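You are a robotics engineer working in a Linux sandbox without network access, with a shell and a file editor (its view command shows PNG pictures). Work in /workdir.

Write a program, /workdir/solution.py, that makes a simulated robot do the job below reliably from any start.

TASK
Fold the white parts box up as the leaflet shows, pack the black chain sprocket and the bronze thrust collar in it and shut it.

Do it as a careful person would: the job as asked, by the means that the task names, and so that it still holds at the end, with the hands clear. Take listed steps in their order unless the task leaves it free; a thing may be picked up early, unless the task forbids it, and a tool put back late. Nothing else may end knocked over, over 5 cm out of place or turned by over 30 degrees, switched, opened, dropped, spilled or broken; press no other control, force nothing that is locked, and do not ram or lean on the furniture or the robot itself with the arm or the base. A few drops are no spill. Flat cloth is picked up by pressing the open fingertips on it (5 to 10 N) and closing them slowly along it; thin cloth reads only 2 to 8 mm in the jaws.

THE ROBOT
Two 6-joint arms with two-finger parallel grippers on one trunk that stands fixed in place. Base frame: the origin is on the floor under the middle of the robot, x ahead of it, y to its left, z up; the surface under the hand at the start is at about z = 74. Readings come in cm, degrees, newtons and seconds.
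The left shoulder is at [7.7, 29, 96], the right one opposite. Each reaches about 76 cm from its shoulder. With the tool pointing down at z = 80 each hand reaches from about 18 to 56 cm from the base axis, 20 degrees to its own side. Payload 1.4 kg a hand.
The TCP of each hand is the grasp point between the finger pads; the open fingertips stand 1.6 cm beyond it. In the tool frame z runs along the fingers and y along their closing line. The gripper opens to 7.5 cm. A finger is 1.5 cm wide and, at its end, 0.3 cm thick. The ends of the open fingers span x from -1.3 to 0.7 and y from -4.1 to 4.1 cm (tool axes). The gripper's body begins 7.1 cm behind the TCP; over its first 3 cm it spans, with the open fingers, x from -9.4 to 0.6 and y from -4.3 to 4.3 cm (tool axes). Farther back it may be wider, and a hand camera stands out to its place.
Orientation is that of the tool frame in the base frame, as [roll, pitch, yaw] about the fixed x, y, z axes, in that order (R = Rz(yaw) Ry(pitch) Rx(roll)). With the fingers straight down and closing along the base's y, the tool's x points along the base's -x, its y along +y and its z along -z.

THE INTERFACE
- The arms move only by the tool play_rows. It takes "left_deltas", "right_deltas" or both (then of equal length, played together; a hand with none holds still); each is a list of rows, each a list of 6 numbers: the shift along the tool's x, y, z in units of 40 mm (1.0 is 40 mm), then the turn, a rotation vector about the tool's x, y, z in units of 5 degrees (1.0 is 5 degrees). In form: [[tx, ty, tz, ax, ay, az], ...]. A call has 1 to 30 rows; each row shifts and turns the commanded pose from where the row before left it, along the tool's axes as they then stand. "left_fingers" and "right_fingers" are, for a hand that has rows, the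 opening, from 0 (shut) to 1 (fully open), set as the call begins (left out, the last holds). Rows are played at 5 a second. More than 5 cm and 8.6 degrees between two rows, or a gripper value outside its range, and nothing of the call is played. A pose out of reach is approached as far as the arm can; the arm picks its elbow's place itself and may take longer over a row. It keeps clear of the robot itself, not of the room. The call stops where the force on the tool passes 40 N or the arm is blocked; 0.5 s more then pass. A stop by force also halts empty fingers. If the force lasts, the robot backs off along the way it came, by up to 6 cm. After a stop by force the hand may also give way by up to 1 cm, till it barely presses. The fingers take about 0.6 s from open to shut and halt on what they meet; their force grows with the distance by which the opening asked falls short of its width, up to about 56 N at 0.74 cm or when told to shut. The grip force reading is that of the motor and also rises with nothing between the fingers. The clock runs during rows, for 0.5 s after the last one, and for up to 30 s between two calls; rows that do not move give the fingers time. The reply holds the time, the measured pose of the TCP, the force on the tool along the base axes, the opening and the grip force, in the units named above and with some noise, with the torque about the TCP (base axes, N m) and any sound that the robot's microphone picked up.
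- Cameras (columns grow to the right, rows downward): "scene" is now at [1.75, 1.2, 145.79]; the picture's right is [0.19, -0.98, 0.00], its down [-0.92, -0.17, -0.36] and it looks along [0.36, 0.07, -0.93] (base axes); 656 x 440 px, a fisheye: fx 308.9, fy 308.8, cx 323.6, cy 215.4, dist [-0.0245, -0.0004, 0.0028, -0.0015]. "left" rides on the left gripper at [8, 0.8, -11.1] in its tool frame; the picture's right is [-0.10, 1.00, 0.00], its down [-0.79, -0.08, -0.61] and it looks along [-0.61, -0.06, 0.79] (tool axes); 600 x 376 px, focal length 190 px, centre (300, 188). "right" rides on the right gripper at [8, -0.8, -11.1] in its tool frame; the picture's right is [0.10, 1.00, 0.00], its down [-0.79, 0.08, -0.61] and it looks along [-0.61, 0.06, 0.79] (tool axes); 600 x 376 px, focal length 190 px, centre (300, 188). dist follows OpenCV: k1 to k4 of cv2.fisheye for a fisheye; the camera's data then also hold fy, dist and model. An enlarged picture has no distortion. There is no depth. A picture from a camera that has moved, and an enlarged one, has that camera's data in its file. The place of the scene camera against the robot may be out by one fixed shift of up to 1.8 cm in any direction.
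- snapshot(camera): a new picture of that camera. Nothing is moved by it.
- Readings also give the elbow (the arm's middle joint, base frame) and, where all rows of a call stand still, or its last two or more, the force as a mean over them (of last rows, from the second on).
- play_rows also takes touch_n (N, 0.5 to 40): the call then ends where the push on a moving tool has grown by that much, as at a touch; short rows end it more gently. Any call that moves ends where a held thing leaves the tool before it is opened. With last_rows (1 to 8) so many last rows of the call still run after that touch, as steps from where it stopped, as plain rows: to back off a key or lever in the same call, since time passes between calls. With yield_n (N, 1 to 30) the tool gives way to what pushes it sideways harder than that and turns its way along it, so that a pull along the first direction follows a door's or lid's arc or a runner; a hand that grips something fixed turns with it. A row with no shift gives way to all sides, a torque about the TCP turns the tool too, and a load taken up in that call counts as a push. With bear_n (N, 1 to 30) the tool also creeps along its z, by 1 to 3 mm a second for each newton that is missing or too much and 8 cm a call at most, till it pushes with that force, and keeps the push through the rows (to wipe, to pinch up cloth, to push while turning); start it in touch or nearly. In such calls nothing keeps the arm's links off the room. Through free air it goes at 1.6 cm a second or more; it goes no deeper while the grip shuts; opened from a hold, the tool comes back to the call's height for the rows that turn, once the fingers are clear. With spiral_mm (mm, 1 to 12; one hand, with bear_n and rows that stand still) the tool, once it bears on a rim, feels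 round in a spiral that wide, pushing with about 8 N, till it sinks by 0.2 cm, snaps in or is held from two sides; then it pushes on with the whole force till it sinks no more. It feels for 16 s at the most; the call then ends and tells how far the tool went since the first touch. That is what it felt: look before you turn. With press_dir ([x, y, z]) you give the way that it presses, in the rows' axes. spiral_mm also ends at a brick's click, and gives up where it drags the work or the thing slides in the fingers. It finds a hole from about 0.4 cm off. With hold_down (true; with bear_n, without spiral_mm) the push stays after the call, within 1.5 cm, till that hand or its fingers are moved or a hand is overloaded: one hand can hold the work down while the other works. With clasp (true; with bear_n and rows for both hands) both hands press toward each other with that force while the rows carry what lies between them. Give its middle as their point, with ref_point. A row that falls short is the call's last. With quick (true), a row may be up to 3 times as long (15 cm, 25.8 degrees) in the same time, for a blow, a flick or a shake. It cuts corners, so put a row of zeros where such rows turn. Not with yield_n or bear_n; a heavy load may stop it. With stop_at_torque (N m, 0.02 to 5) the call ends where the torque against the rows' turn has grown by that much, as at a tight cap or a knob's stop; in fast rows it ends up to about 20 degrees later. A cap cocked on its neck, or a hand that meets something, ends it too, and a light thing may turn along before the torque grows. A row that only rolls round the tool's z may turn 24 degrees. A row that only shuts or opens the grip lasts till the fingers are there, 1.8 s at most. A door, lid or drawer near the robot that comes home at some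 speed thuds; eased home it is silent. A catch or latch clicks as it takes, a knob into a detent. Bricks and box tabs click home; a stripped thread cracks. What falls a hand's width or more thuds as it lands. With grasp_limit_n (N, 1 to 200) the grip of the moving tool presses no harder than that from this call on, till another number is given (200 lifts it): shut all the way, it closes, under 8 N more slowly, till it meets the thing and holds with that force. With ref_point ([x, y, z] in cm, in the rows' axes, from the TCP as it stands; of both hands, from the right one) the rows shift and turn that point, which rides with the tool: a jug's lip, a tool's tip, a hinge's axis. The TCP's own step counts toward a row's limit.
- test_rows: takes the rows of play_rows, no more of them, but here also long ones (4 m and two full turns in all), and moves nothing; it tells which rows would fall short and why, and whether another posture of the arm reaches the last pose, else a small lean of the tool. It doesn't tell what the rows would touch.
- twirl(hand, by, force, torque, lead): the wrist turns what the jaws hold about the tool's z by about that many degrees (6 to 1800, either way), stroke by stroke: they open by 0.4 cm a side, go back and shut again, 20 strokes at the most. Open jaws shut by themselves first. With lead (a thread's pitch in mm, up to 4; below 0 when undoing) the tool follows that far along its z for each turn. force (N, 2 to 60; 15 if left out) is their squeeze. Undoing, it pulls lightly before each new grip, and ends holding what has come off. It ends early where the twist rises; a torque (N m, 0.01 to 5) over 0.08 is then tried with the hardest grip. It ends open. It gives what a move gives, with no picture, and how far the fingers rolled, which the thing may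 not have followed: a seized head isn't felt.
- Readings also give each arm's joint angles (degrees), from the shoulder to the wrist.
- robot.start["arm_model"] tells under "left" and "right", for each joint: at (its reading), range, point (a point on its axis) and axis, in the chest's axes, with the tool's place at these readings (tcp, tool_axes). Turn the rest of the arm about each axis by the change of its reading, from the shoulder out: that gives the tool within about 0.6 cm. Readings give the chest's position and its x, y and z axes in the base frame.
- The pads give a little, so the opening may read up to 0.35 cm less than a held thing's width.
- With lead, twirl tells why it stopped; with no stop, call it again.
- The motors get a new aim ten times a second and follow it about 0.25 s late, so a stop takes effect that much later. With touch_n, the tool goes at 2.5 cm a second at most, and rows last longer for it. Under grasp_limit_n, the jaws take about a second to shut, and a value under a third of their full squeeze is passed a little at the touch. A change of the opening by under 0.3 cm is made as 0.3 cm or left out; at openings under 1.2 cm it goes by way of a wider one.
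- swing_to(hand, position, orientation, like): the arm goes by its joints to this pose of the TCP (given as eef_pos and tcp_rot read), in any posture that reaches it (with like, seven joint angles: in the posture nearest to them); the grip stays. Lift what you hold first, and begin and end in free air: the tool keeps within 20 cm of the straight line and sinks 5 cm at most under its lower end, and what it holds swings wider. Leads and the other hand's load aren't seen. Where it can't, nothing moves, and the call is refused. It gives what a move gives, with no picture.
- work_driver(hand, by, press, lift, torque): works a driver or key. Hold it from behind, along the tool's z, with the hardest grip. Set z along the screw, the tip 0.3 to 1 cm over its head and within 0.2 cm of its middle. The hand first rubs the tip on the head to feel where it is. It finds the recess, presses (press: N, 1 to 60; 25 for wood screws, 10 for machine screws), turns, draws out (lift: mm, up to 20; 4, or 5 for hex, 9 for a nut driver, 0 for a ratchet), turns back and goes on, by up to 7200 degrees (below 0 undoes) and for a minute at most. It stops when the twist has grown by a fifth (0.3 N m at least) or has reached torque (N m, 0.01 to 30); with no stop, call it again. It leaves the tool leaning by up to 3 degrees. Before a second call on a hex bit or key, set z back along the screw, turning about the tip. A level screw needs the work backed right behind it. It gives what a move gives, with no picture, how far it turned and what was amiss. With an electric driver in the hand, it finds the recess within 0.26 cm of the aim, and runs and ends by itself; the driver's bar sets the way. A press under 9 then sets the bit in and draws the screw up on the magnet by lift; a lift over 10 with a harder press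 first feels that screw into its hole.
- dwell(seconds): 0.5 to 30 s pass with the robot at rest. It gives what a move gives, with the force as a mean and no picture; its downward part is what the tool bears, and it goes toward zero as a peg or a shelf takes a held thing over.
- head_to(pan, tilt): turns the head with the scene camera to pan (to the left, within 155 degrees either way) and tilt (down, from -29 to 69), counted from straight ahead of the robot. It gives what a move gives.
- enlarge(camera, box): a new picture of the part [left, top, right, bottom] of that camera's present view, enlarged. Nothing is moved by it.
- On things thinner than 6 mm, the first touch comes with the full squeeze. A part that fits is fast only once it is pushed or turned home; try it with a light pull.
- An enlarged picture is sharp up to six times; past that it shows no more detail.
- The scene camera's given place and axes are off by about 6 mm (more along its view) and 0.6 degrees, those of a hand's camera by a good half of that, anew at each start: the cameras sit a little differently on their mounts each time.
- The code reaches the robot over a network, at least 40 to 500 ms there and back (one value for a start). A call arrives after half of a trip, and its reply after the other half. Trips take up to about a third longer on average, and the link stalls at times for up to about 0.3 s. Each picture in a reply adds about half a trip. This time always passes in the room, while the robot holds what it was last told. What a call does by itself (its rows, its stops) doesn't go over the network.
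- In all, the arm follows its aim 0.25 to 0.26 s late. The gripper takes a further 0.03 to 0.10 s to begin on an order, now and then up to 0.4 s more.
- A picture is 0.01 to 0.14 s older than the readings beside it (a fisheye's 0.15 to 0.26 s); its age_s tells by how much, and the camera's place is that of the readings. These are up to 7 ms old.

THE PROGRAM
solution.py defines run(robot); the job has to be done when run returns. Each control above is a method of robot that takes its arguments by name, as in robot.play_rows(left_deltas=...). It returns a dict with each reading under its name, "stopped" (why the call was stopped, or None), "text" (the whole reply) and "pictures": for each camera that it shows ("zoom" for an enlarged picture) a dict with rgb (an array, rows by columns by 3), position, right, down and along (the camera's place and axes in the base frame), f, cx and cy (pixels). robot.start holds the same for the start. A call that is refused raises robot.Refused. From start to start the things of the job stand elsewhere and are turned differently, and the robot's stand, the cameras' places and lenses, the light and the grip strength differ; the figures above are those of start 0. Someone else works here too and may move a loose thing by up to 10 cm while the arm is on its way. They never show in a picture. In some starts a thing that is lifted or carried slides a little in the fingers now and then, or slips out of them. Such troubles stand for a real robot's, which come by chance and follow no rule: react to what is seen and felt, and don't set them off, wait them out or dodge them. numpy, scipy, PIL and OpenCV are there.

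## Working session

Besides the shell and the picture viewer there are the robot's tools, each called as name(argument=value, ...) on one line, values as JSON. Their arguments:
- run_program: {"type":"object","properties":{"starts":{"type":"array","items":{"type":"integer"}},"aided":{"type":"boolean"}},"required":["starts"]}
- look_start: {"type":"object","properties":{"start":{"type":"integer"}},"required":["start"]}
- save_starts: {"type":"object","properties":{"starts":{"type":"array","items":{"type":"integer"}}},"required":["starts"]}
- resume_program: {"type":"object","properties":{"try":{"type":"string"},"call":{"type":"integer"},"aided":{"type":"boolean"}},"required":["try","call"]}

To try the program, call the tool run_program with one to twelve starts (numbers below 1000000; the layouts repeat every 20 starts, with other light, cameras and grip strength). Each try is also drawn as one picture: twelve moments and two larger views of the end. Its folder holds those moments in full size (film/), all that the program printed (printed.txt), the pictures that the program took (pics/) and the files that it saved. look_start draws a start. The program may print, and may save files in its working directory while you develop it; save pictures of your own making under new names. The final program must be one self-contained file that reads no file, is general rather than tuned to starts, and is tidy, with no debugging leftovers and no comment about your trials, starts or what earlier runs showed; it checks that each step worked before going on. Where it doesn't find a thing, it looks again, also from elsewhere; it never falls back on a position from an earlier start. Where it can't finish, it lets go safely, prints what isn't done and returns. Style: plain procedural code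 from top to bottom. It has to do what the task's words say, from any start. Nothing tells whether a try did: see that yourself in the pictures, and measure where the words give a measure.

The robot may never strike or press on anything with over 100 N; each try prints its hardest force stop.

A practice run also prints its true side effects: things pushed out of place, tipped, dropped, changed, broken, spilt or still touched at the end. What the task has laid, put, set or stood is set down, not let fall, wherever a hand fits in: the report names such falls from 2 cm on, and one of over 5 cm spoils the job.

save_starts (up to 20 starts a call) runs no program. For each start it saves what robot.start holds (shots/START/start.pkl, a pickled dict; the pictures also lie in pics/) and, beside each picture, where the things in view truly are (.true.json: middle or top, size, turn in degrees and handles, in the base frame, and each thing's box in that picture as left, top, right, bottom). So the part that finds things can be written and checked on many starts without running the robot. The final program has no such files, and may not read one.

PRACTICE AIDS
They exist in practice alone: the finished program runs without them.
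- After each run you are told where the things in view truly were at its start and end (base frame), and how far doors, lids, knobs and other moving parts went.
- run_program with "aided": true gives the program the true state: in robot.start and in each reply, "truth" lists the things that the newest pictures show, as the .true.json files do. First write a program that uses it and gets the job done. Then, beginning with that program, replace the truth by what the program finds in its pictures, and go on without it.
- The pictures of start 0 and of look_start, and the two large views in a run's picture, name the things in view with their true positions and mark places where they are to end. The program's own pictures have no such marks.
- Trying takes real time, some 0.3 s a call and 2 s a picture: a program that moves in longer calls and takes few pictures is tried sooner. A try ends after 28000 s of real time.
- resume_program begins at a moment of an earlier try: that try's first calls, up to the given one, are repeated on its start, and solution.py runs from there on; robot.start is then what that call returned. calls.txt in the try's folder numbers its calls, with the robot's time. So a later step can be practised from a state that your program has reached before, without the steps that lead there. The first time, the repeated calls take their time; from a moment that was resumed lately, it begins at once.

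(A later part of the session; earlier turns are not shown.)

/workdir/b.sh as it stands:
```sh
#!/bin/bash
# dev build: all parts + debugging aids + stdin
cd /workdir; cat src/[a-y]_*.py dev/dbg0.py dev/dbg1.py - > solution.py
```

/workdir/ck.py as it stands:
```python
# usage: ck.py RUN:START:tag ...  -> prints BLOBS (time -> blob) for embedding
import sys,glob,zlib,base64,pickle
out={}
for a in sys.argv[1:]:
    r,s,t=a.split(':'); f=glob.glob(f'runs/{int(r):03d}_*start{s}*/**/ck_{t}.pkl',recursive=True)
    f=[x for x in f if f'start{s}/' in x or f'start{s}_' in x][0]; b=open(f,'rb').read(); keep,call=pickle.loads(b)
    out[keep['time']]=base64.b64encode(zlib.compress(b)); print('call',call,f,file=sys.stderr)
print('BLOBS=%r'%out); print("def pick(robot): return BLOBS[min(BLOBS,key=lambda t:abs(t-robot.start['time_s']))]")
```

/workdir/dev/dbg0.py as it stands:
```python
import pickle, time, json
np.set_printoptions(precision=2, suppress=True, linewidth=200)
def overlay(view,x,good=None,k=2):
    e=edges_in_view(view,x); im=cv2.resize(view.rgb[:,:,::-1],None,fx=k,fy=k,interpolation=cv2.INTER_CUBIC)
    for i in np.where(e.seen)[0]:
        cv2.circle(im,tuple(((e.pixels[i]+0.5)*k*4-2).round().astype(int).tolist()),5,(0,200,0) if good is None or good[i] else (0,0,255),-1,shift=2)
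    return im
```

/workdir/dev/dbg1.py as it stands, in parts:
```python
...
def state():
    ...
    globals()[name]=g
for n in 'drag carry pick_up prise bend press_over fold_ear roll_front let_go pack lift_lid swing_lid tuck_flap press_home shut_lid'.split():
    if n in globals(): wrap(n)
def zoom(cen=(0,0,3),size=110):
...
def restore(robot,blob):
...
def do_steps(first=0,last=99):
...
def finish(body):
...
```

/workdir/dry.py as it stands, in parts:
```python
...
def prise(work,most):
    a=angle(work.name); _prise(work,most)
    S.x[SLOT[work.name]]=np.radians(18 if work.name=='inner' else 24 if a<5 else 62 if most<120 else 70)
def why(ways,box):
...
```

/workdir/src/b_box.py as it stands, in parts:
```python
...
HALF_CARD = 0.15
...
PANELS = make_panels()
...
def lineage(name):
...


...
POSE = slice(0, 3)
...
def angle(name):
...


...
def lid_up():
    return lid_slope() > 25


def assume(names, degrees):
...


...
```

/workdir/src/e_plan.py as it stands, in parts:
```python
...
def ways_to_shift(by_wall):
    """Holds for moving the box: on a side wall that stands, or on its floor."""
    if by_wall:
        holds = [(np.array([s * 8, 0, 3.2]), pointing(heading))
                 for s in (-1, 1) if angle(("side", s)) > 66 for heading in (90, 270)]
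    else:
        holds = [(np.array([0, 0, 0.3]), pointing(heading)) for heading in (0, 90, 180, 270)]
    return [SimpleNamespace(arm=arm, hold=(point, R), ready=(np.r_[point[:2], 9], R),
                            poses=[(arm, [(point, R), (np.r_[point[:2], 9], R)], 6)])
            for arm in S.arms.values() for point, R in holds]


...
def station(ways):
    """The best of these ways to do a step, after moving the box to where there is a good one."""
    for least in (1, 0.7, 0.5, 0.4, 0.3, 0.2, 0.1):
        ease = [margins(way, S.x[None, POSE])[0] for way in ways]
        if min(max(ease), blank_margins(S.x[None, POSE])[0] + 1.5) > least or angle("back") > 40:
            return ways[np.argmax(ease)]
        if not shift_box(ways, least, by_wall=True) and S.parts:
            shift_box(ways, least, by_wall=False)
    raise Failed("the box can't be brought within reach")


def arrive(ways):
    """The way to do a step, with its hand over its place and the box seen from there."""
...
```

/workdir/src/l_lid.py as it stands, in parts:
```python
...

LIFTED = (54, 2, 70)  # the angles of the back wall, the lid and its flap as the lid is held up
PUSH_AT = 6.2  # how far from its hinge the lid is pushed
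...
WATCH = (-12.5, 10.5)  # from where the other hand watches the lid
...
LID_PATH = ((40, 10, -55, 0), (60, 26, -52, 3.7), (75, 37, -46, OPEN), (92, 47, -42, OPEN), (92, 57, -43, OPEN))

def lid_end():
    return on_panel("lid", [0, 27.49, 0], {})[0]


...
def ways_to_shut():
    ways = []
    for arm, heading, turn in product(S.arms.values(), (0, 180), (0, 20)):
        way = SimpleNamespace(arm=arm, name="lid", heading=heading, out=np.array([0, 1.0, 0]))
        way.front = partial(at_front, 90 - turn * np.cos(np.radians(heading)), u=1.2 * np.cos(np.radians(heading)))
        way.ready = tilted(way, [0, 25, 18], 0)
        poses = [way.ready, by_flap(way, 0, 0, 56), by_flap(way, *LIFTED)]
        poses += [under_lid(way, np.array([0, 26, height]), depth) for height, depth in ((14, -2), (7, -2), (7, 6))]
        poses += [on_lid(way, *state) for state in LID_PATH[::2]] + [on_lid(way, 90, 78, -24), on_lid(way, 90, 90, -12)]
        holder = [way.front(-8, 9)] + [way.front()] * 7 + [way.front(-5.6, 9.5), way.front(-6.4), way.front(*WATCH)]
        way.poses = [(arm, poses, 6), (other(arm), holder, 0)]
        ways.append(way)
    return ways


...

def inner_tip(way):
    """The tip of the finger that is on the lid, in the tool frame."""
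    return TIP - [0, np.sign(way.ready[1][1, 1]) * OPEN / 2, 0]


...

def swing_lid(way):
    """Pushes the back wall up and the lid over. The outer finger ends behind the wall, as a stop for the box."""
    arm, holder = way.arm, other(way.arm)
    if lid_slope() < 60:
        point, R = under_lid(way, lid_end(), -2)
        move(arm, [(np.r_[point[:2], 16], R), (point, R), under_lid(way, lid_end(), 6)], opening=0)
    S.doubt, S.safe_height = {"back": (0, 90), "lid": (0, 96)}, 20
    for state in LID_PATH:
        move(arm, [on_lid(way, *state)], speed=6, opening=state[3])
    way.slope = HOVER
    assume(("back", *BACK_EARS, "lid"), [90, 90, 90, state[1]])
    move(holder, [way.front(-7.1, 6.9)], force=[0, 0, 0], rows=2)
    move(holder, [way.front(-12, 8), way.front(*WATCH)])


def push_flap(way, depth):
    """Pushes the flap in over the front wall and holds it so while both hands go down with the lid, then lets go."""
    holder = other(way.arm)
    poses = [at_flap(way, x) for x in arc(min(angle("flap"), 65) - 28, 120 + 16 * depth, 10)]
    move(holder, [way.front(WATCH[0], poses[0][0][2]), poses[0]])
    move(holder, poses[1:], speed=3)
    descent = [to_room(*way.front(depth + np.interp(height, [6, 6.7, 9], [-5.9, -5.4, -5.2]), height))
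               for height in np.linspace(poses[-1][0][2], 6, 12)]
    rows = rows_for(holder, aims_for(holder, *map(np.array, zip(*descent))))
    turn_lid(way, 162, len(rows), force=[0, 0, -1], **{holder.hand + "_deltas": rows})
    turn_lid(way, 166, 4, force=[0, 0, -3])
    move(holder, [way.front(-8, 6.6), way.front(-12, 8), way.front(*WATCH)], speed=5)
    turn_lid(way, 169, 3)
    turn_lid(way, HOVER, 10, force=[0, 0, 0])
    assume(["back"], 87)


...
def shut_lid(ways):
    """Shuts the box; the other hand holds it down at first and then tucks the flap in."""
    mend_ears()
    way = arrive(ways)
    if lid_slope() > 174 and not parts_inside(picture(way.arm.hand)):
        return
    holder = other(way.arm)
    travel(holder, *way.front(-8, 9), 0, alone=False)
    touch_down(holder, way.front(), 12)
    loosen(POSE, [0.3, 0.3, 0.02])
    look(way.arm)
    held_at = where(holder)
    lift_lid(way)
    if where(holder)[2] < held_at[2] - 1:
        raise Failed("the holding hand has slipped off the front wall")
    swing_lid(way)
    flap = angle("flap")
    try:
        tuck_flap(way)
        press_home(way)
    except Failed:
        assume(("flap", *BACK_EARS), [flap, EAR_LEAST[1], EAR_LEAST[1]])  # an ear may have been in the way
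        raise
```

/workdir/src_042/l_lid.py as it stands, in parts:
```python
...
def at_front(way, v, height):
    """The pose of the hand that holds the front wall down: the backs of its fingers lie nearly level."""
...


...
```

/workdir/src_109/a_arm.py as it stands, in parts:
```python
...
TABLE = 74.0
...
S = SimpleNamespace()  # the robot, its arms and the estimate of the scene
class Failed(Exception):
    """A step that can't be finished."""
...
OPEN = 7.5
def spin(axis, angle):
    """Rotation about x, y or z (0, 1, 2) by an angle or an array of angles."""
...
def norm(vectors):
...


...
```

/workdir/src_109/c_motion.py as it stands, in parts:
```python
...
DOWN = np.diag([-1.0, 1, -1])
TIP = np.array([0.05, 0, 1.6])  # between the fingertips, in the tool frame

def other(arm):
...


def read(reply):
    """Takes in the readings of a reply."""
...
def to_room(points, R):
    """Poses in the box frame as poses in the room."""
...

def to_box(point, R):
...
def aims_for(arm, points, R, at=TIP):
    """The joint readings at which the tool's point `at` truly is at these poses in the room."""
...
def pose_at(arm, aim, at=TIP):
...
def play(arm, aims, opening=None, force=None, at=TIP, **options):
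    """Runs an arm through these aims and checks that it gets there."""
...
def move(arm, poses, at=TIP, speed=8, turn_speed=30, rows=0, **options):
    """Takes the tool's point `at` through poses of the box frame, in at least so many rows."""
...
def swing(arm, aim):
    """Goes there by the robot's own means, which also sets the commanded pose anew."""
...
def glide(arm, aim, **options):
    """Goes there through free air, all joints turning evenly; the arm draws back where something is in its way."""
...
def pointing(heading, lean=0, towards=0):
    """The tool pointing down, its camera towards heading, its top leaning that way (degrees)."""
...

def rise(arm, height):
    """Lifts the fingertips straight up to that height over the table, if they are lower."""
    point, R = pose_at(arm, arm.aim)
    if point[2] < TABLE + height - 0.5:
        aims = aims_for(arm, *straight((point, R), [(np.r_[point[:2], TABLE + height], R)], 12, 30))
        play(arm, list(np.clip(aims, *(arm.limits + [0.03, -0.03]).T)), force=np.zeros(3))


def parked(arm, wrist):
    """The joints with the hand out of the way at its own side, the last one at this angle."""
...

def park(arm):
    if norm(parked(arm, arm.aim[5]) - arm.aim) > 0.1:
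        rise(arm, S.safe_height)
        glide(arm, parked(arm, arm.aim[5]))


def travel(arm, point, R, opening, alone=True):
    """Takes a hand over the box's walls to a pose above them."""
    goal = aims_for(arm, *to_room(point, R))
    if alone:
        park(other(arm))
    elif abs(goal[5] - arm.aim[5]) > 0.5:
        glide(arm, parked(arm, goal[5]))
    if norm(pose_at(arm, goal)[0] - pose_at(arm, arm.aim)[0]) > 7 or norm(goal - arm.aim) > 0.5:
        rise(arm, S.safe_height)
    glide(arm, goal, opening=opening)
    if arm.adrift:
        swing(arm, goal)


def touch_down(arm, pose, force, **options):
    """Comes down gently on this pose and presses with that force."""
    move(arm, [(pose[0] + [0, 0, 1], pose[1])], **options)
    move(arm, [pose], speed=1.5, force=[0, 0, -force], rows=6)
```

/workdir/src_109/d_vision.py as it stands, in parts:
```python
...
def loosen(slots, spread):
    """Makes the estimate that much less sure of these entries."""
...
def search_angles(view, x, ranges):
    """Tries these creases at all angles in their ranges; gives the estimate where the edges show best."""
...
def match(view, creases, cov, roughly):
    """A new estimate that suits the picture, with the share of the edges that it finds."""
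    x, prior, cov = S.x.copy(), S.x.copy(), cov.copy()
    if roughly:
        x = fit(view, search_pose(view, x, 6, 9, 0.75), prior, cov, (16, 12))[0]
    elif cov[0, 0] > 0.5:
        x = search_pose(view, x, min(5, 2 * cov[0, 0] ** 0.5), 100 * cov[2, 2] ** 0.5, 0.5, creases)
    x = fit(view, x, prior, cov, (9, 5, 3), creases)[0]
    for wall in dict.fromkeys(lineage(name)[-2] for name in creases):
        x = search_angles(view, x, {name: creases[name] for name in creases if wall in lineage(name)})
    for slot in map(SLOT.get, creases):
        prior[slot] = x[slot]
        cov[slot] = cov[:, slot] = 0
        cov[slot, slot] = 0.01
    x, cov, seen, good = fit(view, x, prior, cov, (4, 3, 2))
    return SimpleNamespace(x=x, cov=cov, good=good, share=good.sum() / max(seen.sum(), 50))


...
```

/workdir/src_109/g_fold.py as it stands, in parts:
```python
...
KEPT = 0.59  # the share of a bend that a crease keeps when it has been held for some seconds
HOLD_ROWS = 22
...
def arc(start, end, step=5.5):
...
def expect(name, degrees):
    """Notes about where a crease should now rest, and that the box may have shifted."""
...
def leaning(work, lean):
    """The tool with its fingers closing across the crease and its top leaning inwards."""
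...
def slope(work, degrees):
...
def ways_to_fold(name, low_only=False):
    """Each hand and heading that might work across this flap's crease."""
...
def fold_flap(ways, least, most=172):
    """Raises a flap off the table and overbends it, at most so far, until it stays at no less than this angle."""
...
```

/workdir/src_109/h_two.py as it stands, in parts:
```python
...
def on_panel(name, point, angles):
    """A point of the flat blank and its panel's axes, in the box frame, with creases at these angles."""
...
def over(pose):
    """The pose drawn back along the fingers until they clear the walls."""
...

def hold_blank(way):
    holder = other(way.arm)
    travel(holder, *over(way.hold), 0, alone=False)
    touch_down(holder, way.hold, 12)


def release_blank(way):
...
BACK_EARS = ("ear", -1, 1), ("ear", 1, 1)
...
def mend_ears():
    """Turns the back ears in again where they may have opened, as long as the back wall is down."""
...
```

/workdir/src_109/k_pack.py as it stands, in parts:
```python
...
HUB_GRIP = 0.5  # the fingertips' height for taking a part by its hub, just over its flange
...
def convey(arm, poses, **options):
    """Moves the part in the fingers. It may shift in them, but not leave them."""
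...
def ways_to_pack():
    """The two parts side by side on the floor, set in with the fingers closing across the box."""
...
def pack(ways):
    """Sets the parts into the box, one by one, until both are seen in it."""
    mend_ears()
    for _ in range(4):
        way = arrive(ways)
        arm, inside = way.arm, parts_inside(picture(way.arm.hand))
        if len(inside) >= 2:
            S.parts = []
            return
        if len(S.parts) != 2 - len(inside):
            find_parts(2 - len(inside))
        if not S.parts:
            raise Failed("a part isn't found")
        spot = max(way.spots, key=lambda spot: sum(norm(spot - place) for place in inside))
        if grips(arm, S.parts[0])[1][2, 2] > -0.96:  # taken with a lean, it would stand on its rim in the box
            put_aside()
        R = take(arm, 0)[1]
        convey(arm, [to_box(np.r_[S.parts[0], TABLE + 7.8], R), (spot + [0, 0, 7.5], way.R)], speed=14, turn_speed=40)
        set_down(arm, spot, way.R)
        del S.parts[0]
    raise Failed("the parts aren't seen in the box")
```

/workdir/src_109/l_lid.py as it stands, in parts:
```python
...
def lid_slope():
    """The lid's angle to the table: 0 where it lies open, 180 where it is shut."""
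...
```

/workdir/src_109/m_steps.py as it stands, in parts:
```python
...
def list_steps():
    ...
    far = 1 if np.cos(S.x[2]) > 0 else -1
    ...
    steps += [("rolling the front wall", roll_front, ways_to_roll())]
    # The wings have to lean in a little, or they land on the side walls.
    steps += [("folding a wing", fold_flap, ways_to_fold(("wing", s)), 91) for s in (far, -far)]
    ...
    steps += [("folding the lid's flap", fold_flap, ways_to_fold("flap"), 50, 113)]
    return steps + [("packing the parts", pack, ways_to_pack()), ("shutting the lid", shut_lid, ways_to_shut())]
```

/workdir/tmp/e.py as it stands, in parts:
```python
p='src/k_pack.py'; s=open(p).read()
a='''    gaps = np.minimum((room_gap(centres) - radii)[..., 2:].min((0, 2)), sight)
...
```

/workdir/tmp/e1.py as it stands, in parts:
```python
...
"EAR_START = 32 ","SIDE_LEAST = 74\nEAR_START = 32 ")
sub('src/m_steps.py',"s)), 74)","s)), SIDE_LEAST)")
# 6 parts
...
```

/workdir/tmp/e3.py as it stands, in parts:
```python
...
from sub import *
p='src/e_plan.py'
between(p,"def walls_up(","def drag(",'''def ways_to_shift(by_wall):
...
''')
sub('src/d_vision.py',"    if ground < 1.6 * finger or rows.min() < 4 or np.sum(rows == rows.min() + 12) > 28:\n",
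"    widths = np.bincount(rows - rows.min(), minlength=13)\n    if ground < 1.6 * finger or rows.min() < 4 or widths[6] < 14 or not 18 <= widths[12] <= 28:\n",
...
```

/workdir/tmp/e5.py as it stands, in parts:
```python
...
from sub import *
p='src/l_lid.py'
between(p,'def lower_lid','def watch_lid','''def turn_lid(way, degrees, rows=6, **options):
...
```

```bash
cd /workdir && cat > src/i_rise.py <<'E'


# ---------------------------------------------------------------- raising the back wall, folding the wings and the flap

LID_RESTS = {"back": 48, "lid": 8}  # about where the raised lid springs back to
OVER_LID = 24  # the height at which the fingertips clear it
PUSH_AT = 6.2  # how far from its hinge the lid is pushed
# The angles of the back wall and the lid, the tool's lean and its opening, and where it pushes.
BACK_PATH = ((40, 10, -55, 0, PUSH_AT), (60, 20, -52, 0, 4), (78, 20, -46, 0, 1.5), (90, 0, -42, 0, -0.7))
WING_START, WING_END = 10, 165
WING_LEAST = 91  # the wings have to lean in a little, or they land on the side walls
FLAP_BENT = np.array([35, 0, 105])  # the angles of the back wall, the lid and its flap as that is overbent
FLAP_LEAST = 50  # the flap is left springy: by pressing on the front wall it keeps the lid shut


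def facing_lid(side, near):
    """A pose over the box from where the camera sees the raised lid and the wing on one side; near is the robot's."""
    u, v, height, heading, lean, towards = (4, 7, 17, 90, 30, 55) if side == near else (-7, 9, 15, 45, 10, 30)
    return np.array([u * near, v, height]), pointing(90 - heading * near, lean, 90 - towards * near)


def doubt_lid(*names):
    """Notes that the raised lid may have settled elsewhere, and these of its edges at any angle."""
    S.doubt = {"back": (24, 66), "lid": (-3, 27), **dict.fromkeys(names, (0, 114))}
    loosen(POSE, [0.75, 0.75, 0.03])


def tilted(way, point, lean):
    """A pose of the hand at the lid, which also leans towards the robot to spare its wrist."""
    return point + 1.2 * pointing(way.heading)[:, 0], leaning(way, lean) @ spin(1, -0.2 - 0.007 * abs(lean))


def by_flap(way, back, lid, flap, radius=2.6):
    """The pose with the fingers along the lid's flap."""
    point = on_panel("flap", [0, 27.49 + radius, 0], {"back": back, "lid": lid, "flap": flap})[0]
    return tilted(way, point, back + lid + flap - 90)


def under_lid(way, v, height):
    return tilted(way, np.array([0, v, height]), BACK_PATH[0][2])


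def on_lid(way, back, lid, lean, opening=OPEN, radius=PUSH_AT):
    """The pose with the inner fingertip on the lid's outer face."""
    point = on_panel("lid", [0, 13.14 + radius, -HALF_CARD - 0.15], {"back": back, "lid": lid})[0]
    return tilted(way, point + slope(way, lean) * opening / 2, lean)


def ways_at_lid(list_poses):
    """Each way to take a list of poses at the lid while the other hand holds the box by its front wall."""
    ways = []
    for arm, near, turn in product(S.arms.values(), (1, -1), (0, 20)):
        way = SimpleNamespace(arm=arm, name="lid", heading=90 - 90 * near, out=np.array([0, 1.0, 0]))
        way.front = partial(at_front, 90 - turn * near, u=1.2 * near)
        way.ready, way.hold = facing_lid(near, near), way.front()
        poses, holds = list_poses(way)
        holds = [over(way.hold)] + [way.hold] * (len(poses) - len(holds)) + holds
        way.poses = [(arm, [way.ready] + poses, 6), (other(arm), holds, 0)]
        ways.append(way)
    return ways


def poses_to_raise(way):
    return [under_lid(way, 34, 1), under_lid(way, 28, 12)] + [on_lid(way, *state) for state in BACK_PATH], []


def push_back_up(way):
    """Slides the shut fingers under the lid by its tipped flap, pushes the back wall upright and holds it so."""
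    arm, (_, v, height) = way.arm, on_panel("flap", [0, 32.2, 0], {})[0]
    low = np.clip(height - 5, 0.8, 8)
    travel(arm, *under_lid(way, v + 4, 12), 0)
    hold_blank(way)
    S.doubt, S.safe_height = {"back": (0, 66), "lid": (-3, 27)}, OVER_LID
    move(arm, [under_lid(way, v + 3, low + 1.5)])
    move(arm, [under_lid(way, v + 2, low), under_lid(way, v - 2.5, low), under_lid(way, 25, 6)], speed=4)
    move(arm, [on_lid(way, *state) for state in BACK_PATH], speed=5)
    move(arm, [on_lid(way, *BACK_PATH[-1])], force=[0, -3, 0], rows=HOLD_ROWS + 6)
    move(arm, [on_lid(way, *state) for state in BACK_PATH[2::-1]] + [under_lid(way, 28, 12)], force=[0, 0, 0])
    assume(LID_RESTS, list(LID_RESTS.values()))
    release_blank(way)
    expect("back", LID_RESTS["back"])


def raise_back(ways):
    """Raises the back wall with the lid until it stays about half way up."""
    for _ in range(4):
        mend_ears()
        if not lid_up():
            fold_flap(ways_to_fold("flap", low_only=True), 15, 60)
        way = arrive(ways)
        if angle("back") > 38:
            return
        push_back_up(way)
    raise Failed("the back wall won't stay up")


def on_wing(way, degrees, up=0, creases=LID_RESTS):
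    """The pose with the fingers astride the wing's far corner, slanting so that they fit between it and the lid."""
    s = way.name[1]
    point, turn = on_panel(way.name, [s * 10.7, 23.9, 0], {way.name: degrees, **creases})
    R = turn @ spin(2, -0.3 * s) @ [[-s, 0, 0], [0, 0, -1], [0, -s, 0]]
    return point - up * R[:, 2], R


def ways_to_wing(side):
    ways = []
    for arm, near, heading in product(S.arms.values(), (1, -1), (70, 90, 110)):
        way = SimpleNamespace(arm=arm, name=("wing", side), ready=facing_lid(side, near), hold=at_front(heading))
        poses = [on_wing(way, x) for x in np.linspace(WING_START, WING_END, 4)]
        poses += [on_wing(way, WING_START, 5), on_wing(way, KEPT * WING_END, 5)]
        way.poses = [(arm, poses + [way.ready], 3.5), (other(arm), [way.hold] * 6 + [at_front(heading, -20, 9)], 0)]
        ways.append(way)
    return ways


def turn_wing(way, end):
    """Turns a wing in by its far corner and holds it overbent."""
    arm, start, rest = way.arm, max(angle(way.name), WING_START), KEPT * end
    travel(arm, *on_wing(way, start, 5, {}), 6 if start < 60 else 4)
    hold_blank(way)
    move(arm, [on_wing(way, start, 0, {})], speed=6)
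    move(arm, [on_wing(way, start, 0, {})], opening=0, rows=5, grasp_limit_n=45)
    doubt_lid(way.name, "flap")
    move(arm, [on_wing(way, x) for x in arc(start, end, 7.5)], turn_speed=40)
    move(arm, [on_wing(way, end)], rows=HOLD_ROWS + 6)
    move(arm, [on_wing(way, x) for x in arc(end, rest, 7.5)], turn_speed=40)
    move(arm, [on_wing(way, rest)], opening=3.5, rows=2)
    move(arm, [on_wing(way, rest, 5)])
    release_blank(way)
    assume([way.name], rest)


def fold_wing(ways):
    """Turns a wing of the raised lid in until it stays a little more than square to it."""
    name = ways[0].name
    for more in (0, 5, 10, 10, 10):
        way = arrive(ways)
        if angle(name) > WING_LEAST:
            return
        turn_wing(way, WING_END + more)
    raise Failed(f"the {name} won't stay in")


def poses_to_bend(way):
    return [by_flap(way, *LID_RESTS.values(), 15, 7), by_flap(way, *FLAP_BENT), by_flap(way, 40, 4, 60, 7)], []


def bend_flap(ways):
    """Takes the raised lid's flap by its end and overbends it until it stays bent in."""
    for more in (0, 8, 16, 16):
        way = arrive(ways)
        arm, start = way.arm, np.array([angle(name) for name in ("back", "lid", "flap")])
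        if start[2] > FLAP_LEAST:
            return
        end, rest = FLAP_BENT + [-more / 2, 0, more], np.array([42, 4, KEPT * (FLAP_BENT[2] + more)])
        travel(arm, *by_flap(way, *start, 7), 6)
        hold_blank(way)
        move(arm, [by_flap(way, *start)], speed=6)
        move(arm, [by_flap(way, *start)], opening=0, rows=5, grasp_limit_n=45)
        doubt_lid("flap")
        move(arm, [by_flap(way, *x) for x in np.linspace(start, end, 12)])
        move(arm, [by_flap(way, *end)], rows=HOLD_ROWS)
        move(arm, [by_flap(way, *x) for x in np.linspace(end, rest, 6)])
        move(arm, [by_flap(way, *rest)], opening=4, rows=2)
        move(arm, [by_flap(way, *rest, 7)])
        release_blank(way)
        assume(("back", "lid", "flap"), rest)
    raise Failed("the lid's flap won't stay bent")
E
python3 - <<'E'
import re
def sub(f,a,b):
    s=open(f).read(); assert s.count(a)==1,(f,a,s.count(a)); open(f,'w').write(s.replace(a,b))
def cut(f,a,b,new=''):
    s=open(f).read(); i=s.index(a); j=s.index(b,i); open(f,'w').write(s[:i]+new+s[j:])
L='src/l_lid.py'
cut(L,'LIFTED = ','HOVER')
cut(L,'def lid_end','def inner_tip','''def poses_to_shut(way):
    way.ready = tilted(way, [0, 27, 18], 0)
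    poses = [under_lid(way, 28, 12)] + [on_lid(way, *state) for state in LID_PATH[::2]]
    poses += [on_lid(way, 90, 78, -24), on_lid(way, 90, 90, -12)]
    return poses, [way.front(-5.6, 9.5), way.front(-6.4), way.front(*WATCH)]


''')
cut(L,'    if lid_slope() < 60:','    for state in LID_PATH:','''    move(arm, [under_lid(way, 28, 12), under_lid(way, 24, 7)], opening=0)
    S.doubt = {"back": (24, 90), "lid": (0, 96)}
''')
cut(L,'    mend_ears()\n    way = arrive','    way = arrive')
cut(L,'    holder = other(way.arm)\n    travel(holder, *way.front(-8','    swing_lid(way)','''    hold_blank(way)
''')
cut(L,'        assume(("flap", *BACK_EARS)','        raise\n','''        assume(["flap"], flap)
''')
sub(L,'''    assume(("back", *BACK_EARS, "lid"), [90, 90, 90, state[1]])''','''    assume(("back", *BACK_EARS, "lid"), [90, 90, 90, state[1]])''')
M='src/m_steps.py'
cut(M,'    # The wings have to','    return steps','''    steps += [("raising the back wall", raise_back, ways_at_lid(poses_to_raise))]
    steps += [("folding a wing", fold_wing, ways_to_wing(s)) for s in (far, -far)]
    steps += [("folding the lid's flap", bend_flap, ways_at_lid(poses_to_bend))]
    steps += [("packing the parts", pack, ways_to_pack())]
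''')
cut(M,'    return steps','\n','''    return steps + [("shutting the lid", shut_lid, ways_at_lid(poses_to_shut))]''')
C='src/c_motion.py'
sub(C,'''        play(arm, list(np.clip(aims, *(arm.limits + [0.03, -0.03]).T)), force=np.zeros(3))''','''        play(arm, list(in_range(arm, aims)), force=np.zeros(3))''')
sub(C,'def rise(','''def in_range(arm, aims):
    return np.clip(aims, *(arm.limits + [0.03, -0.03]).T)


def rise(''')
sub(C,'''        rise(arm, S.safe_height)
    glide(arm, goal, opening=opening)''','''        rise(arm, S.safe_height)
        if lid_up():
            glide(arm, in_range(arm, aims_for(arm, *to_room([*point[:2], max(point[2], S.safe_height)], R))))
    glide(arm, goal, opening=opening)''')
sub(C,'''"""Takes a hand over the box's walls to a pose above them."""''','''"""Takes a hand over the box's walls, and over the lid if that is up, to a pose above the walls."""''')
P='src/e_plan.py'
sub(P,'''> least or angle("back") > 40:
            return ways''','''> least or lid_slope() > 75:
            return ways''')
sub(P,'''> least or angle("back") > 40:
            return way
''','''> least or lid_slope() > 75:
            return way
''')
sub(P,'np.array([s * 8, 0, 3.2])','np.array([s * 8, -2 * lid_up(), 3.2])')
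K='src/k_pack.py'
sub(K,'''    mend_ears()
    for _ in range(4):''','''    for _ in range(4):''')
cut(K,'    ways = []\n    for R in map','    return ways','''    ways = []
    for R, side in product(map(pointing, (90, 270)), (-1, 1)):
        spots = [np.array([u, 0, 2 * HALF_CARD]) + ahead * R[:, 0] for u, ahead in ((-2.9, 0.3), (2.9, 2.4))]
        past_lid = [(np.array([15 * side, v, CARRY_HEIGHT]), R) for v in (30, -1)] * int(np.cos(S.x[2]) < 0)
        poses = past_lid + [(spot + [0, 0, up], R) for spot in spots for up in (HUB_GRIP, 9)]
        ways.append(SimpleNamespace(arm=S.arms["right"], spots=spots, R=R, ready=(np.array([0, 0, 10]), R),
                                    past_lid=past_lid, poses=[(S.arms["right"], poses, 4.5)]))
''')
sub(K,'''        convey(arm, [to_box(np.r_[S.parts[0], TABLE + 7.8], R), (spot + [0, 0, 7.5], way.R)], speed=14, turn_speed=40)
''','''        poses = [to_box(np.r_[S.parts[0], TABLE + CARRY_HEIGHT], R), *way.past_lid, (spot + [0, 0, 7.5], way.R)]
        convey(arm, poses, speed=14, turn_speed=40)
''')
sub(K,'LEANS = ','CARRY_HEIGHT = 7.8\nLEANS = ')
V='src/d_vision.py'
sub(V,'''    for wall in dict.fromkeys(lineage(name)[-2] for name in creases):
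        x = search_angles(view, x, {name: creases[name] for name in creases if wall in lineage(name)})
''','''    edges = [name for name in creases if "back" in creases and PANELS[name][0] == "lid"]  # these are tried last
    for wall in dict.fromkeys(lineage(name)[-2] for name in creases):
        x = search_angles(view, x, {name: creases[name] for name in creases
                                    if wall in lineage(name) and name not in edges})
    for name in edges:
        x = search_angles(view, x, {name: creases[name]})
''')
E
sed -i 's/for k in .drag carry station fold_flap fold_ear roll_front pack shut_lid..split():/for k in "drag carry station fold_flap fold_ear roll_front raise_back fold_wing bend_flap pack shut_lid".split():/; s/\*int(angle(.back.)<40)/*int(lid_slope()<80)/' dry.py
sed -i "s/    S.x\[SLOT\[work.name\]\]=np.radians(18 if work.name=='inner'/    S.x[SLOT[work.name]]=np.radians(18 if work.name in('inner','flap')/" dry.py
cat src/l_lid.py | head -30; time python3 dry.py 0
```

```text
# ---------------------------------------------------------------- shutting the lid

HOVER = 150  # the lid's slope as its flap is pushed in
WATCH = (-12.5, 10.5)  # from where the other hand watches the lid
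# The angles of the back wall and the lid, the tool's lean and its opening.
LID_PATH = ((40, 10, -55, 0), (60, 26, -52, 3.7), (75, 37, -46, OPEN), (92, 47, -42, OPEN), (92, 57, -43, OPEN))


def poses_to_shut(way):
    way.ready = tilted(way, [0, 27, 18], 0)
    poses = [under_lid(way, 28, 12)] + [on_lid(way, *state) for state in LID_PATH[::2]]
    poses += [on_lid(way, 90, 78, -24), on_lid(way, 90, 90, -12)]
    return poses, [way.front(-5.6, 9.5), way.front(-6.4), way.front(*WATCH)]


def inner_tip(way):
    """The tip of the finger that is on the lid, in the tool frame."""
    return TIP - [0, np.sign(way.ready[1][1, 1]) * OPEN / 2, 0]


def turn_lid(way, degrees, rows=6, **options):
    """Turns the hand on the lid about the lid's hinge, to this slope."""
    arm, tip, hinge = way.arm, inner_tip(way), on_panel("lid", [0, 13.14, 0], {})[0]
    point, R = to_box(*pose_at(arm, arm.aim, tip))
    turns = spin(0, np.radians(degrees - way.slope) * np.arange(1, rows + 1) / rows)
    play(arm, aims_for(arm, *to_room(hinge + turns @ (point - hinge), turns @ R), tip), at=tip, **options)
    way.slope, S.x[SLOT["lid"]] = degrees, np.radians(degrees - angle("back"))

parts [[40.0, -21.0], [62.0, -8.0]] [[40.0, -33.0], [50.0, -27.0]] 97
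119s 62 fold_flap inner l cpu 0.0
190s 94 fold_flap ('side', 1) l cpu 0.1
256s 124 fold_flap ('side', -1) l cpu 0.1
299s 141 fold_ear ('ear', -1, -1) r cpu 0.1
  carry l to [38.  0.] -2.0
361s 165 fold_ear ('ear', 1, -1) r cpu 0.7
406s 182 fold_ear ('ear', -1, 1) l cpu 0.1
446s 197 fold_ear ('ear', 1, 1) l cpu 0.1
  TIGHT raise_front 8 r arms/room/joint/table [14.9  3.2 47.8  1.7] {'inner': -0.5}
  TIGHT roll_over 9 r arms/room/joint/table [11.   5.9 47.7  7.1] {'inner': -0.4}
  TIGHT roll_over 9 r arms/room/joint/table [ 9.5  6.  48.7  5.1] {'inner': -0.7}
  TIGHT roll_over 9 r arms/room/joint/table [ 9.4  6.9 49.4  3.5] {'front': -0.3, 'top': -0.5, 'inner': -0.6}
  TIGHT roll_over 9 r arms/room/joint/table [ 9.3  8.5 46.1  2.9] {'front': -0.7, 'top': -0.8, 'inner': -0.7}
  TIGHT roll_over 9 r arms/room/joint/table [ 9.2  9.9 35.9  3. ] {'front': -0.6, 'top': -1.0, 'inner': -0.9}
  TIGHT roll_over 9 r arms/room/joint/table [ 8.9 10.8 28.7  3.1] {'front': -0.5, 'top': -0.7, 'inner': -0.8}
  TIGHT roll_over 9 r arms/room/joint/table [ 8.8 10.6 24.7  3.4] {'top': -0.2, 'inner': -0.7}
  TIGHT snap_tabs 4 r arms/room/joint/table [ 8.2 10.3 19.1  3.5] {'inner': -1.3}
  TIGHT snap_tabs 8 r arms/room/joint/table [ 8.1 10.3 19.3  3.2] {'inner': -1.3}
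  TIGHT snap_tabs 8 r arms/room/joint/table [ 8.1 10.3 19.5  3.2] {'inner': -1.1}
  TIGHT snap_tabs 11 r arms/room/joint/table [ 8.1 10.3 19.5  3.2] {'inner': -1.1}
  TIGHT snap_tabs 12 r arms/room/joint/table [ 8.1 10.3 19.5  3.2] {'front': -0.1, 'inner': -0.8}
  TIGHT roll_over 13 r arms/room/joint/table [ 8.5 10.4  8.6  4.6] {'inner': -0.6}
508s 227 roll_front  r cpu 0.1
529s 236 fold_flap flap l cpu 0.0
580s 254 raise_back lid l cpu 0.1
  carry r to [41.  6.] 30.0
  TIGHT turn_wing 8 l arms/room/joint/table [15.   7.8  8.6 14.5] {'lid': -0.1, 'flap': -1.5}
  TIGHT turn_wing 9 l arms/room/joint/table [21.3  7.8  8.6 14.8] {'lid': -0.1, 'flap': -1.3}
  TIGHT turn_wing 10 l arms/room/joint/table [15.   7.8  8.6 14.8] {'lid': -0.1, 'flap': -1.3}
670s 292 fold_wing ('wing', 1) l cpu 1.0
  TIGHT turn_wing 8 l arms/room/joint/table [14.8  3.1 14.6 14.5] {'lid': -0.0, 'flap': -1.5}
  TIGHT turn_wing 9 l arms/room/joint/table [21.5 11.2 41.4 14.8] {'lid': -0.0, 'flap': -1.3}
  TIGHT turn_wing 10 l arms/room/joint/table [14.8  9.9 39.8 14.8] {'lid': -0.0, 'flap': -1.3}
726s 317 fold_wing ('wing', -1) l cpu 0.1
  TIGHT hold_blank 2 r arms/room/joint/table [ 26.9   9.3 -11.4  21.9] {}
  TIGHT release_blank 3 r arms/room/joint/table [ 17.3   9.4 -11.4  10.2] {}
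  TIGHT release_blank 3 r arms/room/joint/table [19.3 10.8 -0.4 23.3] {}
784s 342 bend_flap lid l cpu 0.1
  carry r to [44. -3.] 14.0
  TIGHT arrive 5 r arms/room/joint/table [ 19.   10.1 -14.3  22.6] {}
  TIGHT take 3 r arms/room/joint/table [ 19.2   9.5 -14.3  14.3] {}
  TIGHT take 3 r arms/room/joint/table [22.6  3.1 -5.7 23.4] {}
  TIGHT take 3 r arms/room/joint/table [ 19.2   9.5 -14.3  14.3] {}
  TIGHT take 3 r arms/room/joint/table [ 21.5   3.7 -14.3  22.5] {}
  TIGHT take 3 r arms/room/joint/table [47.2  3.2 -0.3 10. ] {}
897s 403 pack  r cpu 0.9
  TIGHT arrive 5 r arms/room/joint/table [ 19.2   9.5 -14.3  14.3] {}
  TIGHT arrive 5 r arms/room/joint/table [22.6  9.3 -3.1 23.8] {}
  TIGHT push_flap 5 r arms/room/joint/table [ 6.7  6.7 27.7  9.5] {'flap': -0.7}
  TIGHT push_flap 11 r arms/room/joint/table [ 7.3  3.3 25.   6.1] {'flap': -0.6}
971s 433 shut_lid lid l cpu 0.1
real	0m3.929s
user	0m3.950s
sys	0m0.120s
```

```bash
cd /workdir && cat > tmp/ed.py <<'E'
def sub(f,a,b):
    f='/workdir/src/'+f; s=open(f).read(); assert s.count(a)==1,(f,a,s.count(a)); open(f,'w').write(s.replace(a,b))
def cut(f,a,b,new=''):
    f='/workdir/src/'+f; s=open(f).read(); i=s.index(a); j=s.index(b,i); open(f,'w').write(s[:i]+new+s[j:])
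E
python3 - <<'E'
import sys; sys.path.insert(0,'tmp')
from ed import *
C='c_motion.py'
cut(C,'def in_range','def rise','''def in_range(arm, aims):
    """The nearest aims with the elbow a little bent and the joints off their stops."""
    stretch = np.maximum(arm.bend + 0.3 - aims[..., 2:3], 0)
    return np.clip(aims + stretch * [0, -0.5, 1, -0.5, 0, 0], *(arm.limits + [0.03, -0.03]).T)


''')
cut(C,'def park(','def touch_down','''def lid_between(arm, goal):
    """Whether the raised lid stands on or near a hand's way to this aim."""
    ends = [to_box(*pose_at(arm, aim))[0] for aim in (arm.aim, goal)]
    return lid_up() and np.all(abs(np.linspace(*ends)[:, :2] - [0, 19]) < [20, 16], 1).any()


def park(arm):
    goal = parked(arm, arm.aim[5])
    if norm(goal - arm.aim) > 0.1:
        rise(arm, OVER_LID if lid_between(arm, goal) else S.safe_height)
        glide(arm, goal)


def travel(arm, point, R, opening, alone=True):
    """Takes a hand over the box's walls, and over the lid if that is in the way, to a pose above the walls."""
    goal = aims_for(arm, *to_room(point, R))
    if alone:
        park(other(arm))
    elif abs(goal[5] - arm.aim[5]) > 0.5:
        glide(arm, parked(arm, goal[5]))
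    if norm(pose_at(arm, goal)[0] - pose_at(arm, arm.aim)[0]) > 7 or norm(goal - arm.aim) > 0.5:
        if lid_between(arm, goal):
            rise(arm, OVER_LID)
            glide(arm, in_range(arm, aims_for(arm, *to_room([*point[:2], OVER_LID], R))))
        rise(arm, S.safe_height)
    glide(arm, goal, opening=opening)
    if arm.adrift:
        swing(arm, goal)


''')
sub(C,"TIP = np","OVER_LID = 24  # the height at which the fingertips clear the raised lid\nTIP = np")
I='i_rise.py'
sub(I,"OVER_LID = 24  # the height at which the fingertips clear it\n","")
sub(I,'''    S.doubt, S.safe_height = {"back": (0, 66), "lid": (-3, 27)}, OVER_LID\n''','''    S.doubt = {"back": (0, 66), "lid": (-3, 27)}\n    assume(LID_RESTS, list(LID_RESTS.values()))\n''')
sub(I,'''    assume(LID_RESTS, list(LID_RESTS.values()))
    release_blank''','''    release_blank''')
sub('l_lid.py','''    S.doubt = {"back": (24, 90), "lid": (0, 96)}''','''    S.doubt, S.safe_height = {"back": (24, 90), "lid": (0, 96)}, 20''')
sub('b_box.py','return lid_slope() > 25','return 25 < lid_slope() < 170')
E
cat > tmp/all.sh <<'E'
#!/bin/bash
cd /workdir; for n in ${@:-$(seq 0 19)}; do echo $n; done | xargs -P2 -I{} sh -c 'python3 dry.py {} > tmp/dry_{}.txt 2>&1'
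for n in ${@:-$(seq 0 19)}; do echo "== $n: drags $(grep -c ' drag ' tmp/dry_$n.txt) carries $(grep -c ' carry ' tmp/dry_$n.txt) | $(tail -1 tmp/dry_$n.txt)"; sed -n '/ roll_front/,$p' tmp/dry_$n.txt | grep -v "push_flap\|turn_wing \(8\|9\|10\) .*'flap'" | sed 's/ cpu.*//; s/^[0-9]*s [0-9]* //; s/arms.room.joint.table//; s/  */ /g' | uniq | tr '\n' ';' | cut -c1-700; echo; done
E
time tmp/all.sh
```

```text
== 0: drags 0 carries 3 | 925s 409 shut_lid lid l cpu 0.1
roll_front r;fold_flap flap l;raise_back lid l; carry r to [41. 6.] 30.0;fold_wing ('wing', 1) l;fold_wing ('wing', -1) l;bend_flap lid l; carry r to [44. -3.] 14.0;pack r;shut_lid lid l;

== 1: drags 1 carries 3 | 948s 416 shut_lid lid l cpu 1.4
roll_front r;fold_flap flap l;raise_back lid l; carry r to [39.5 3. ] 24.0;fold_wing ('wing', 1) l; TIGHT turn_wing 5 l [23.7 0.7 14. 12.9] {};fold_wing ('wing', -1) l;bend_flap lid l;pack r; carry r to [45.5 3. ] 16.0;shut_lid lid l;

== 2: drags 0 carries 3 | 932s 410 shut_lid lid l cpu 0.1
roll_front r;fold_flap flap l;raise_back lid l; carry r to [41. 3.] 28.0;fold_wing ('wing', 1) l;fold_wing ('wing', -1) l; carry r to [44. -3.] 12.0;bend_flap lid l;pack r;shut_lid lid l;

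== 3: drags 1 carries 3 | 945s 415 shut_lid lid l cpu 1.4
roll_front r;fold_flap flap l;raise_back lid l; carry r to [41. 3.] 25.0;fold_wing ('wing', 1) l;fold_wing ('wing', -1) l;bend_flap lid l;pack r; carry r to [45.5 3. ] 17.0;shut_lid lid l;

== 4: drags 1 carries 6 | 964s 425 shut_lid lid l cpu 0.1
roll_front r;fold_flap flap l; carry l to [39.5 6. ] 1.0;raise_back lid l; carry l to [32. -6.] 9.0;fold_wing ('wing', 1) l; TIGHT carry 4 l [ 9.4 0.6 23.1 5.2] {}; carry l to [39.5 12. ] 25.0; TIGHT turn_wing 5 l [24.1 0.5 7.7 12.9] {};fold_wing ('wing', -1) l;bend_flap lid l; carry r to [36.5 6. ] -7.0;pack r;shut_lid lid l;

== 5: drags 0 carries 4 | 943s 412 shut_lid lid l cpu 0.1
roll_front r;fold_flap flap l; carry l to [38. 6.] 0.0;raise_back lid l; carry r to [41. 6.] 32.0;fold_wing ('wing', 1) l; TIGHT turn_wing 5 l [23.7 0.6 16.2 12.9] {};fold_wing ('wing', -1) l;bend_flap lid l; carry r to [39.5 3. ] 0.0;pack r;shut_lid lid l;

== 6: drags 1 carries 4 | 957s 421 shut_lid lid l cpu 1.1
roll_front r;fold_flap flap l;raise_back lid l; carry r to [39.5 3. ] 24.0;fold_wing ('wing', 1) l; TIGHT turn_wing 5 l [23.7 0.7 14. 12.9] {};fold_wing ('wing', -1) l;bend_flap lid l;pack r; carry r to [41. 3.] 8.0;shut_lid lid l;

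== 7: drags 1 carries 3 | 938s 415 shut_lid lid l cpu 0.1
roll_front r;fold_flap flap l;raise_back lid l; carry r to [41. 6.] 30.0;fold_wing ('wing', 1) l;fold_wing ('wing', -1) l;bend_flap lid l; carry r to [44. -3.] 14.0;pack r;shut_lid lid l;

== 8: drags 1 carries 3 | 939s 416 shut_lid lid l cpu 0.1
roll_front r;fold_flap flap l;raise_back lid l; carry r to [41. 9.] 35.0;fold_wing ('wing', 1) l; TIGHT turn_wing 5 l [23.8 0.4 14.5 12.9] {};fold_wing ('wing', -1) l;bend_flap lid l; carry l to [39.5 3. ] 3.0;pack r;shut_lid lid l;

== 9: drags 1 carries 4 | 946s 419 shut_lid lid l cpu 0.1
roll_front r;fold_flap flap l; carry l to [38. 6.] -2.0;raise_back lid l; carry l to [39.5 9. ] 38.0;fold_wing ('wing', 1) l; TIGHT turn_wing 5 l [23.8 0. 17.4 12.9] {};fold_wing ('wing', -1) l;bend_flap lid l; carry l to [39.5 3. ] -2.0;pack r;shut_lid lid l;

== 10: drags 0 carries 4 | 934s 411 shut_lid lid l cpu 0.1
roll_front r;fold_flap flap l; carry l to [38. 6.] -1.0;raise_back lid l; carry r to [42.5 6. ] 31.0;fold_wing ('wing', 1) l;fold_wing ('wing', -1) l;bend_flap lid l; carry r to [45.5 -3. ] 15.0;pack r;shut_lid lid l;

== 11: drags 1 carries 3 | 938s 412 shut_lid lid l cpu 0.1
roll_front r;fold_flap flap l;raise_back lid l; carry r to [42.5 6. ] 31.0;fold_wing ('wing', 1) l;fold_wing ('wing', -1) l;bend_flap lid l; carry r to [45.5 -3. ] 15.0;pack r;shut_lid lid l;

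== 12: drags 0 carries 4 | 950s 418 shut_lid lid l cpu 0.1
roll_front r;fold_flap flap l;raise_back lid l; carry r to [42.5 3. ] 29.0;fold_wing ('wing', 1) l;fold_wing ('wing', -1) l; carry r to [44. -3.] 13.0;bend_flap lid l;pack r;shut_lid lid l;

== 13: drags 0 carries 3 | 940s 410 shut_lid lid l cpu 0.1
roll_front r;fold_flap flap l;raise_back lid l; carry r to [41. 3.] 28.0;fold_wing ('wing', 1) l;fold_wing ('wing', -1) l; carry r to [44. -3.] 12.0;bend_flap lid l;pack r;shut_lid lid l;

== 14: drags 1 carries 3 | 946s 412 shut_lid lid l cpu 1.4
roll_front r;fold_flap flap l;raise_back lid l; carry r to [41. 3.] 27.0;fold_wing ('wing', 1) l;fold_wing ('wing', -1) l;bend_flap lid l;pack r; carry r to [42.5 3. ] 11.0;shut_lid lid l;

== 15: drags 1 carries 4 | 952s 419 shut_lid lid l cpu 1.4
roll_front r;fold_flap flap l; carry l to [39.5 6. ] 1.0;raise_back lid l; carry r to [41. 3.] 25.0;fold_wing ('wing', 1) l;fold_wing ('wing', -1) l;bend_flap lid l;pack r; carry r to [45.5 3. ] 17.0;shut_lid lid l;

== 16: drags 1 carries 4 | 948s 418 shut_lid lid l cpu 0.1
roll_front r;fold_flap flap l; carry l to [38. 6.] -1.0;raise_back lid l; carry r to [42.5 6. ] 31.0;fold_wing ('wing', 1) l;fold_wing ('wing', -1) l;bend_flap lid l; carry r to [45.5 -3. ] 15.0;pack r;shut_lid lid l;

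== 17: drags 1 carries 3 | 945s 415 shut_lid lid l cpu 0.1
roll_front r;fold_flap flap l;raise_back lid l; carry r to [42.5 6. ] 31.0;fold_wing ('wing', 1) l;fold_wing ('wing', -1) l;bend_flap lid l; carry r to [45.5 -3. ] 15.0;pack r;shut_lid lid l;

== 18: drags 1 carries 8 | 1040s 455 shut_lid lid r cpu 1.2
roll_front l; carry l to [36.5 15. ] -160.0;fold_flap flap r; carry l to [36.5 27. ] -160.0;raise_back lid r; TIGHT shift_box 20 r [ 4.3 10.7 2.9 19.8] {}; carry l to [39.5 12. ] -200.0;fold_wing ('wing', -1) r;fold_wing ('wing', 1) r; carry l to [39.5 9. ] -184.0;bend_flap lid r; carry l to [36.5 0. ] -224.0;pack r; carry l to [44. 6.] -192.0;shut_lid lid r;

== 19: drags 1 carries 3 | 956s 420 shut_lid lid l cpu 0.1
roll_front r;fold_flap flap l;raise_back lid l; carry r to [41. 3.] 28.0;fold_wing ('wing', 1) l;fold_wing ('wing', -1) l; carry r to [44. -3.] 12.0;bend_flap lid l;pack r;shut_lid lid l;

real	0m48.765s
user	1m32.695s
sys	0m3.449s
```

```bash
cd /workdir && sed -i "s/^for n in 'drag carry pick_up prise bend press_over fold_ear roll_front let_go pack lift_lid/for n in 'drag carry pick_up prise bend press_over fold_ear roll_front let_go pack push_back_up turn_wing bend_flap/" dev/dbg1.py && cat > tmp/run_new.py <<'E'
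_play2=play
def play(arm,aims,**k):
    _play2(arm,aims,**k)
    f=sys._getframe(1)
    while f.f_code.co_name in('move','glide','<listcomp>'): f=f.f_back
    if (f.f_code.co_name,f.f_lineno-f.f_code.co_firstlineno) in ZOOMS: zoom((0,14,9),170)
ZOOMS={('push_back_up',9),('push_back_up',11),('turn_wing',6),('turn_wing',9),('bend_flap',11),('bend_flap',14)}
def run(robot):
    def body():
        restore(robot,pick(robot)); do_steps(FIRST)
    finish(body)
E
(python3 ck.py 98:100:8; echo FIRST=8; cat tmp/run_new.py) | ./b.sh; python3 -c "import ast;ast.parse(open('solution.py').read())"; sed -i "s/^def play(arm,aims,\*\*k):\n    _play2/XX/" solution.py; grep -n "co_name in('move','glide','<listcomp>')" solution.py
```

```text
1989:    while f.f_code.co_name in('move','glide','<listcomp>'): f=f.f_back
2071:    while f.f_code.co_name in('move','glide','<listcomp>'): f=f.f_back
call 328 runs/098_start100/ck_8.pkl
```

```bash
cd /workdir && sed -i "s/in('move','glide','<listcomp>')/in('move','glide','<listcomp>','play')/" dev/dbg1.py tmp/run_new.py && (python3 ck.py 98:100:8; echo FIRST=8; cat tmp/run_new.py) | ./b.sh; sed -n 326,331p runs/098_start100/calls.txt | cut -c1-150
```

```text
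326 662.9 s play_rows
327 664.4 s play_rows
328 667.1 s play_rows
329 670.1 s play_rows
330 676.4 s play_rows
331 676.6 s snapshotcall 328 runs/098_start100/ck_8.pkl
```

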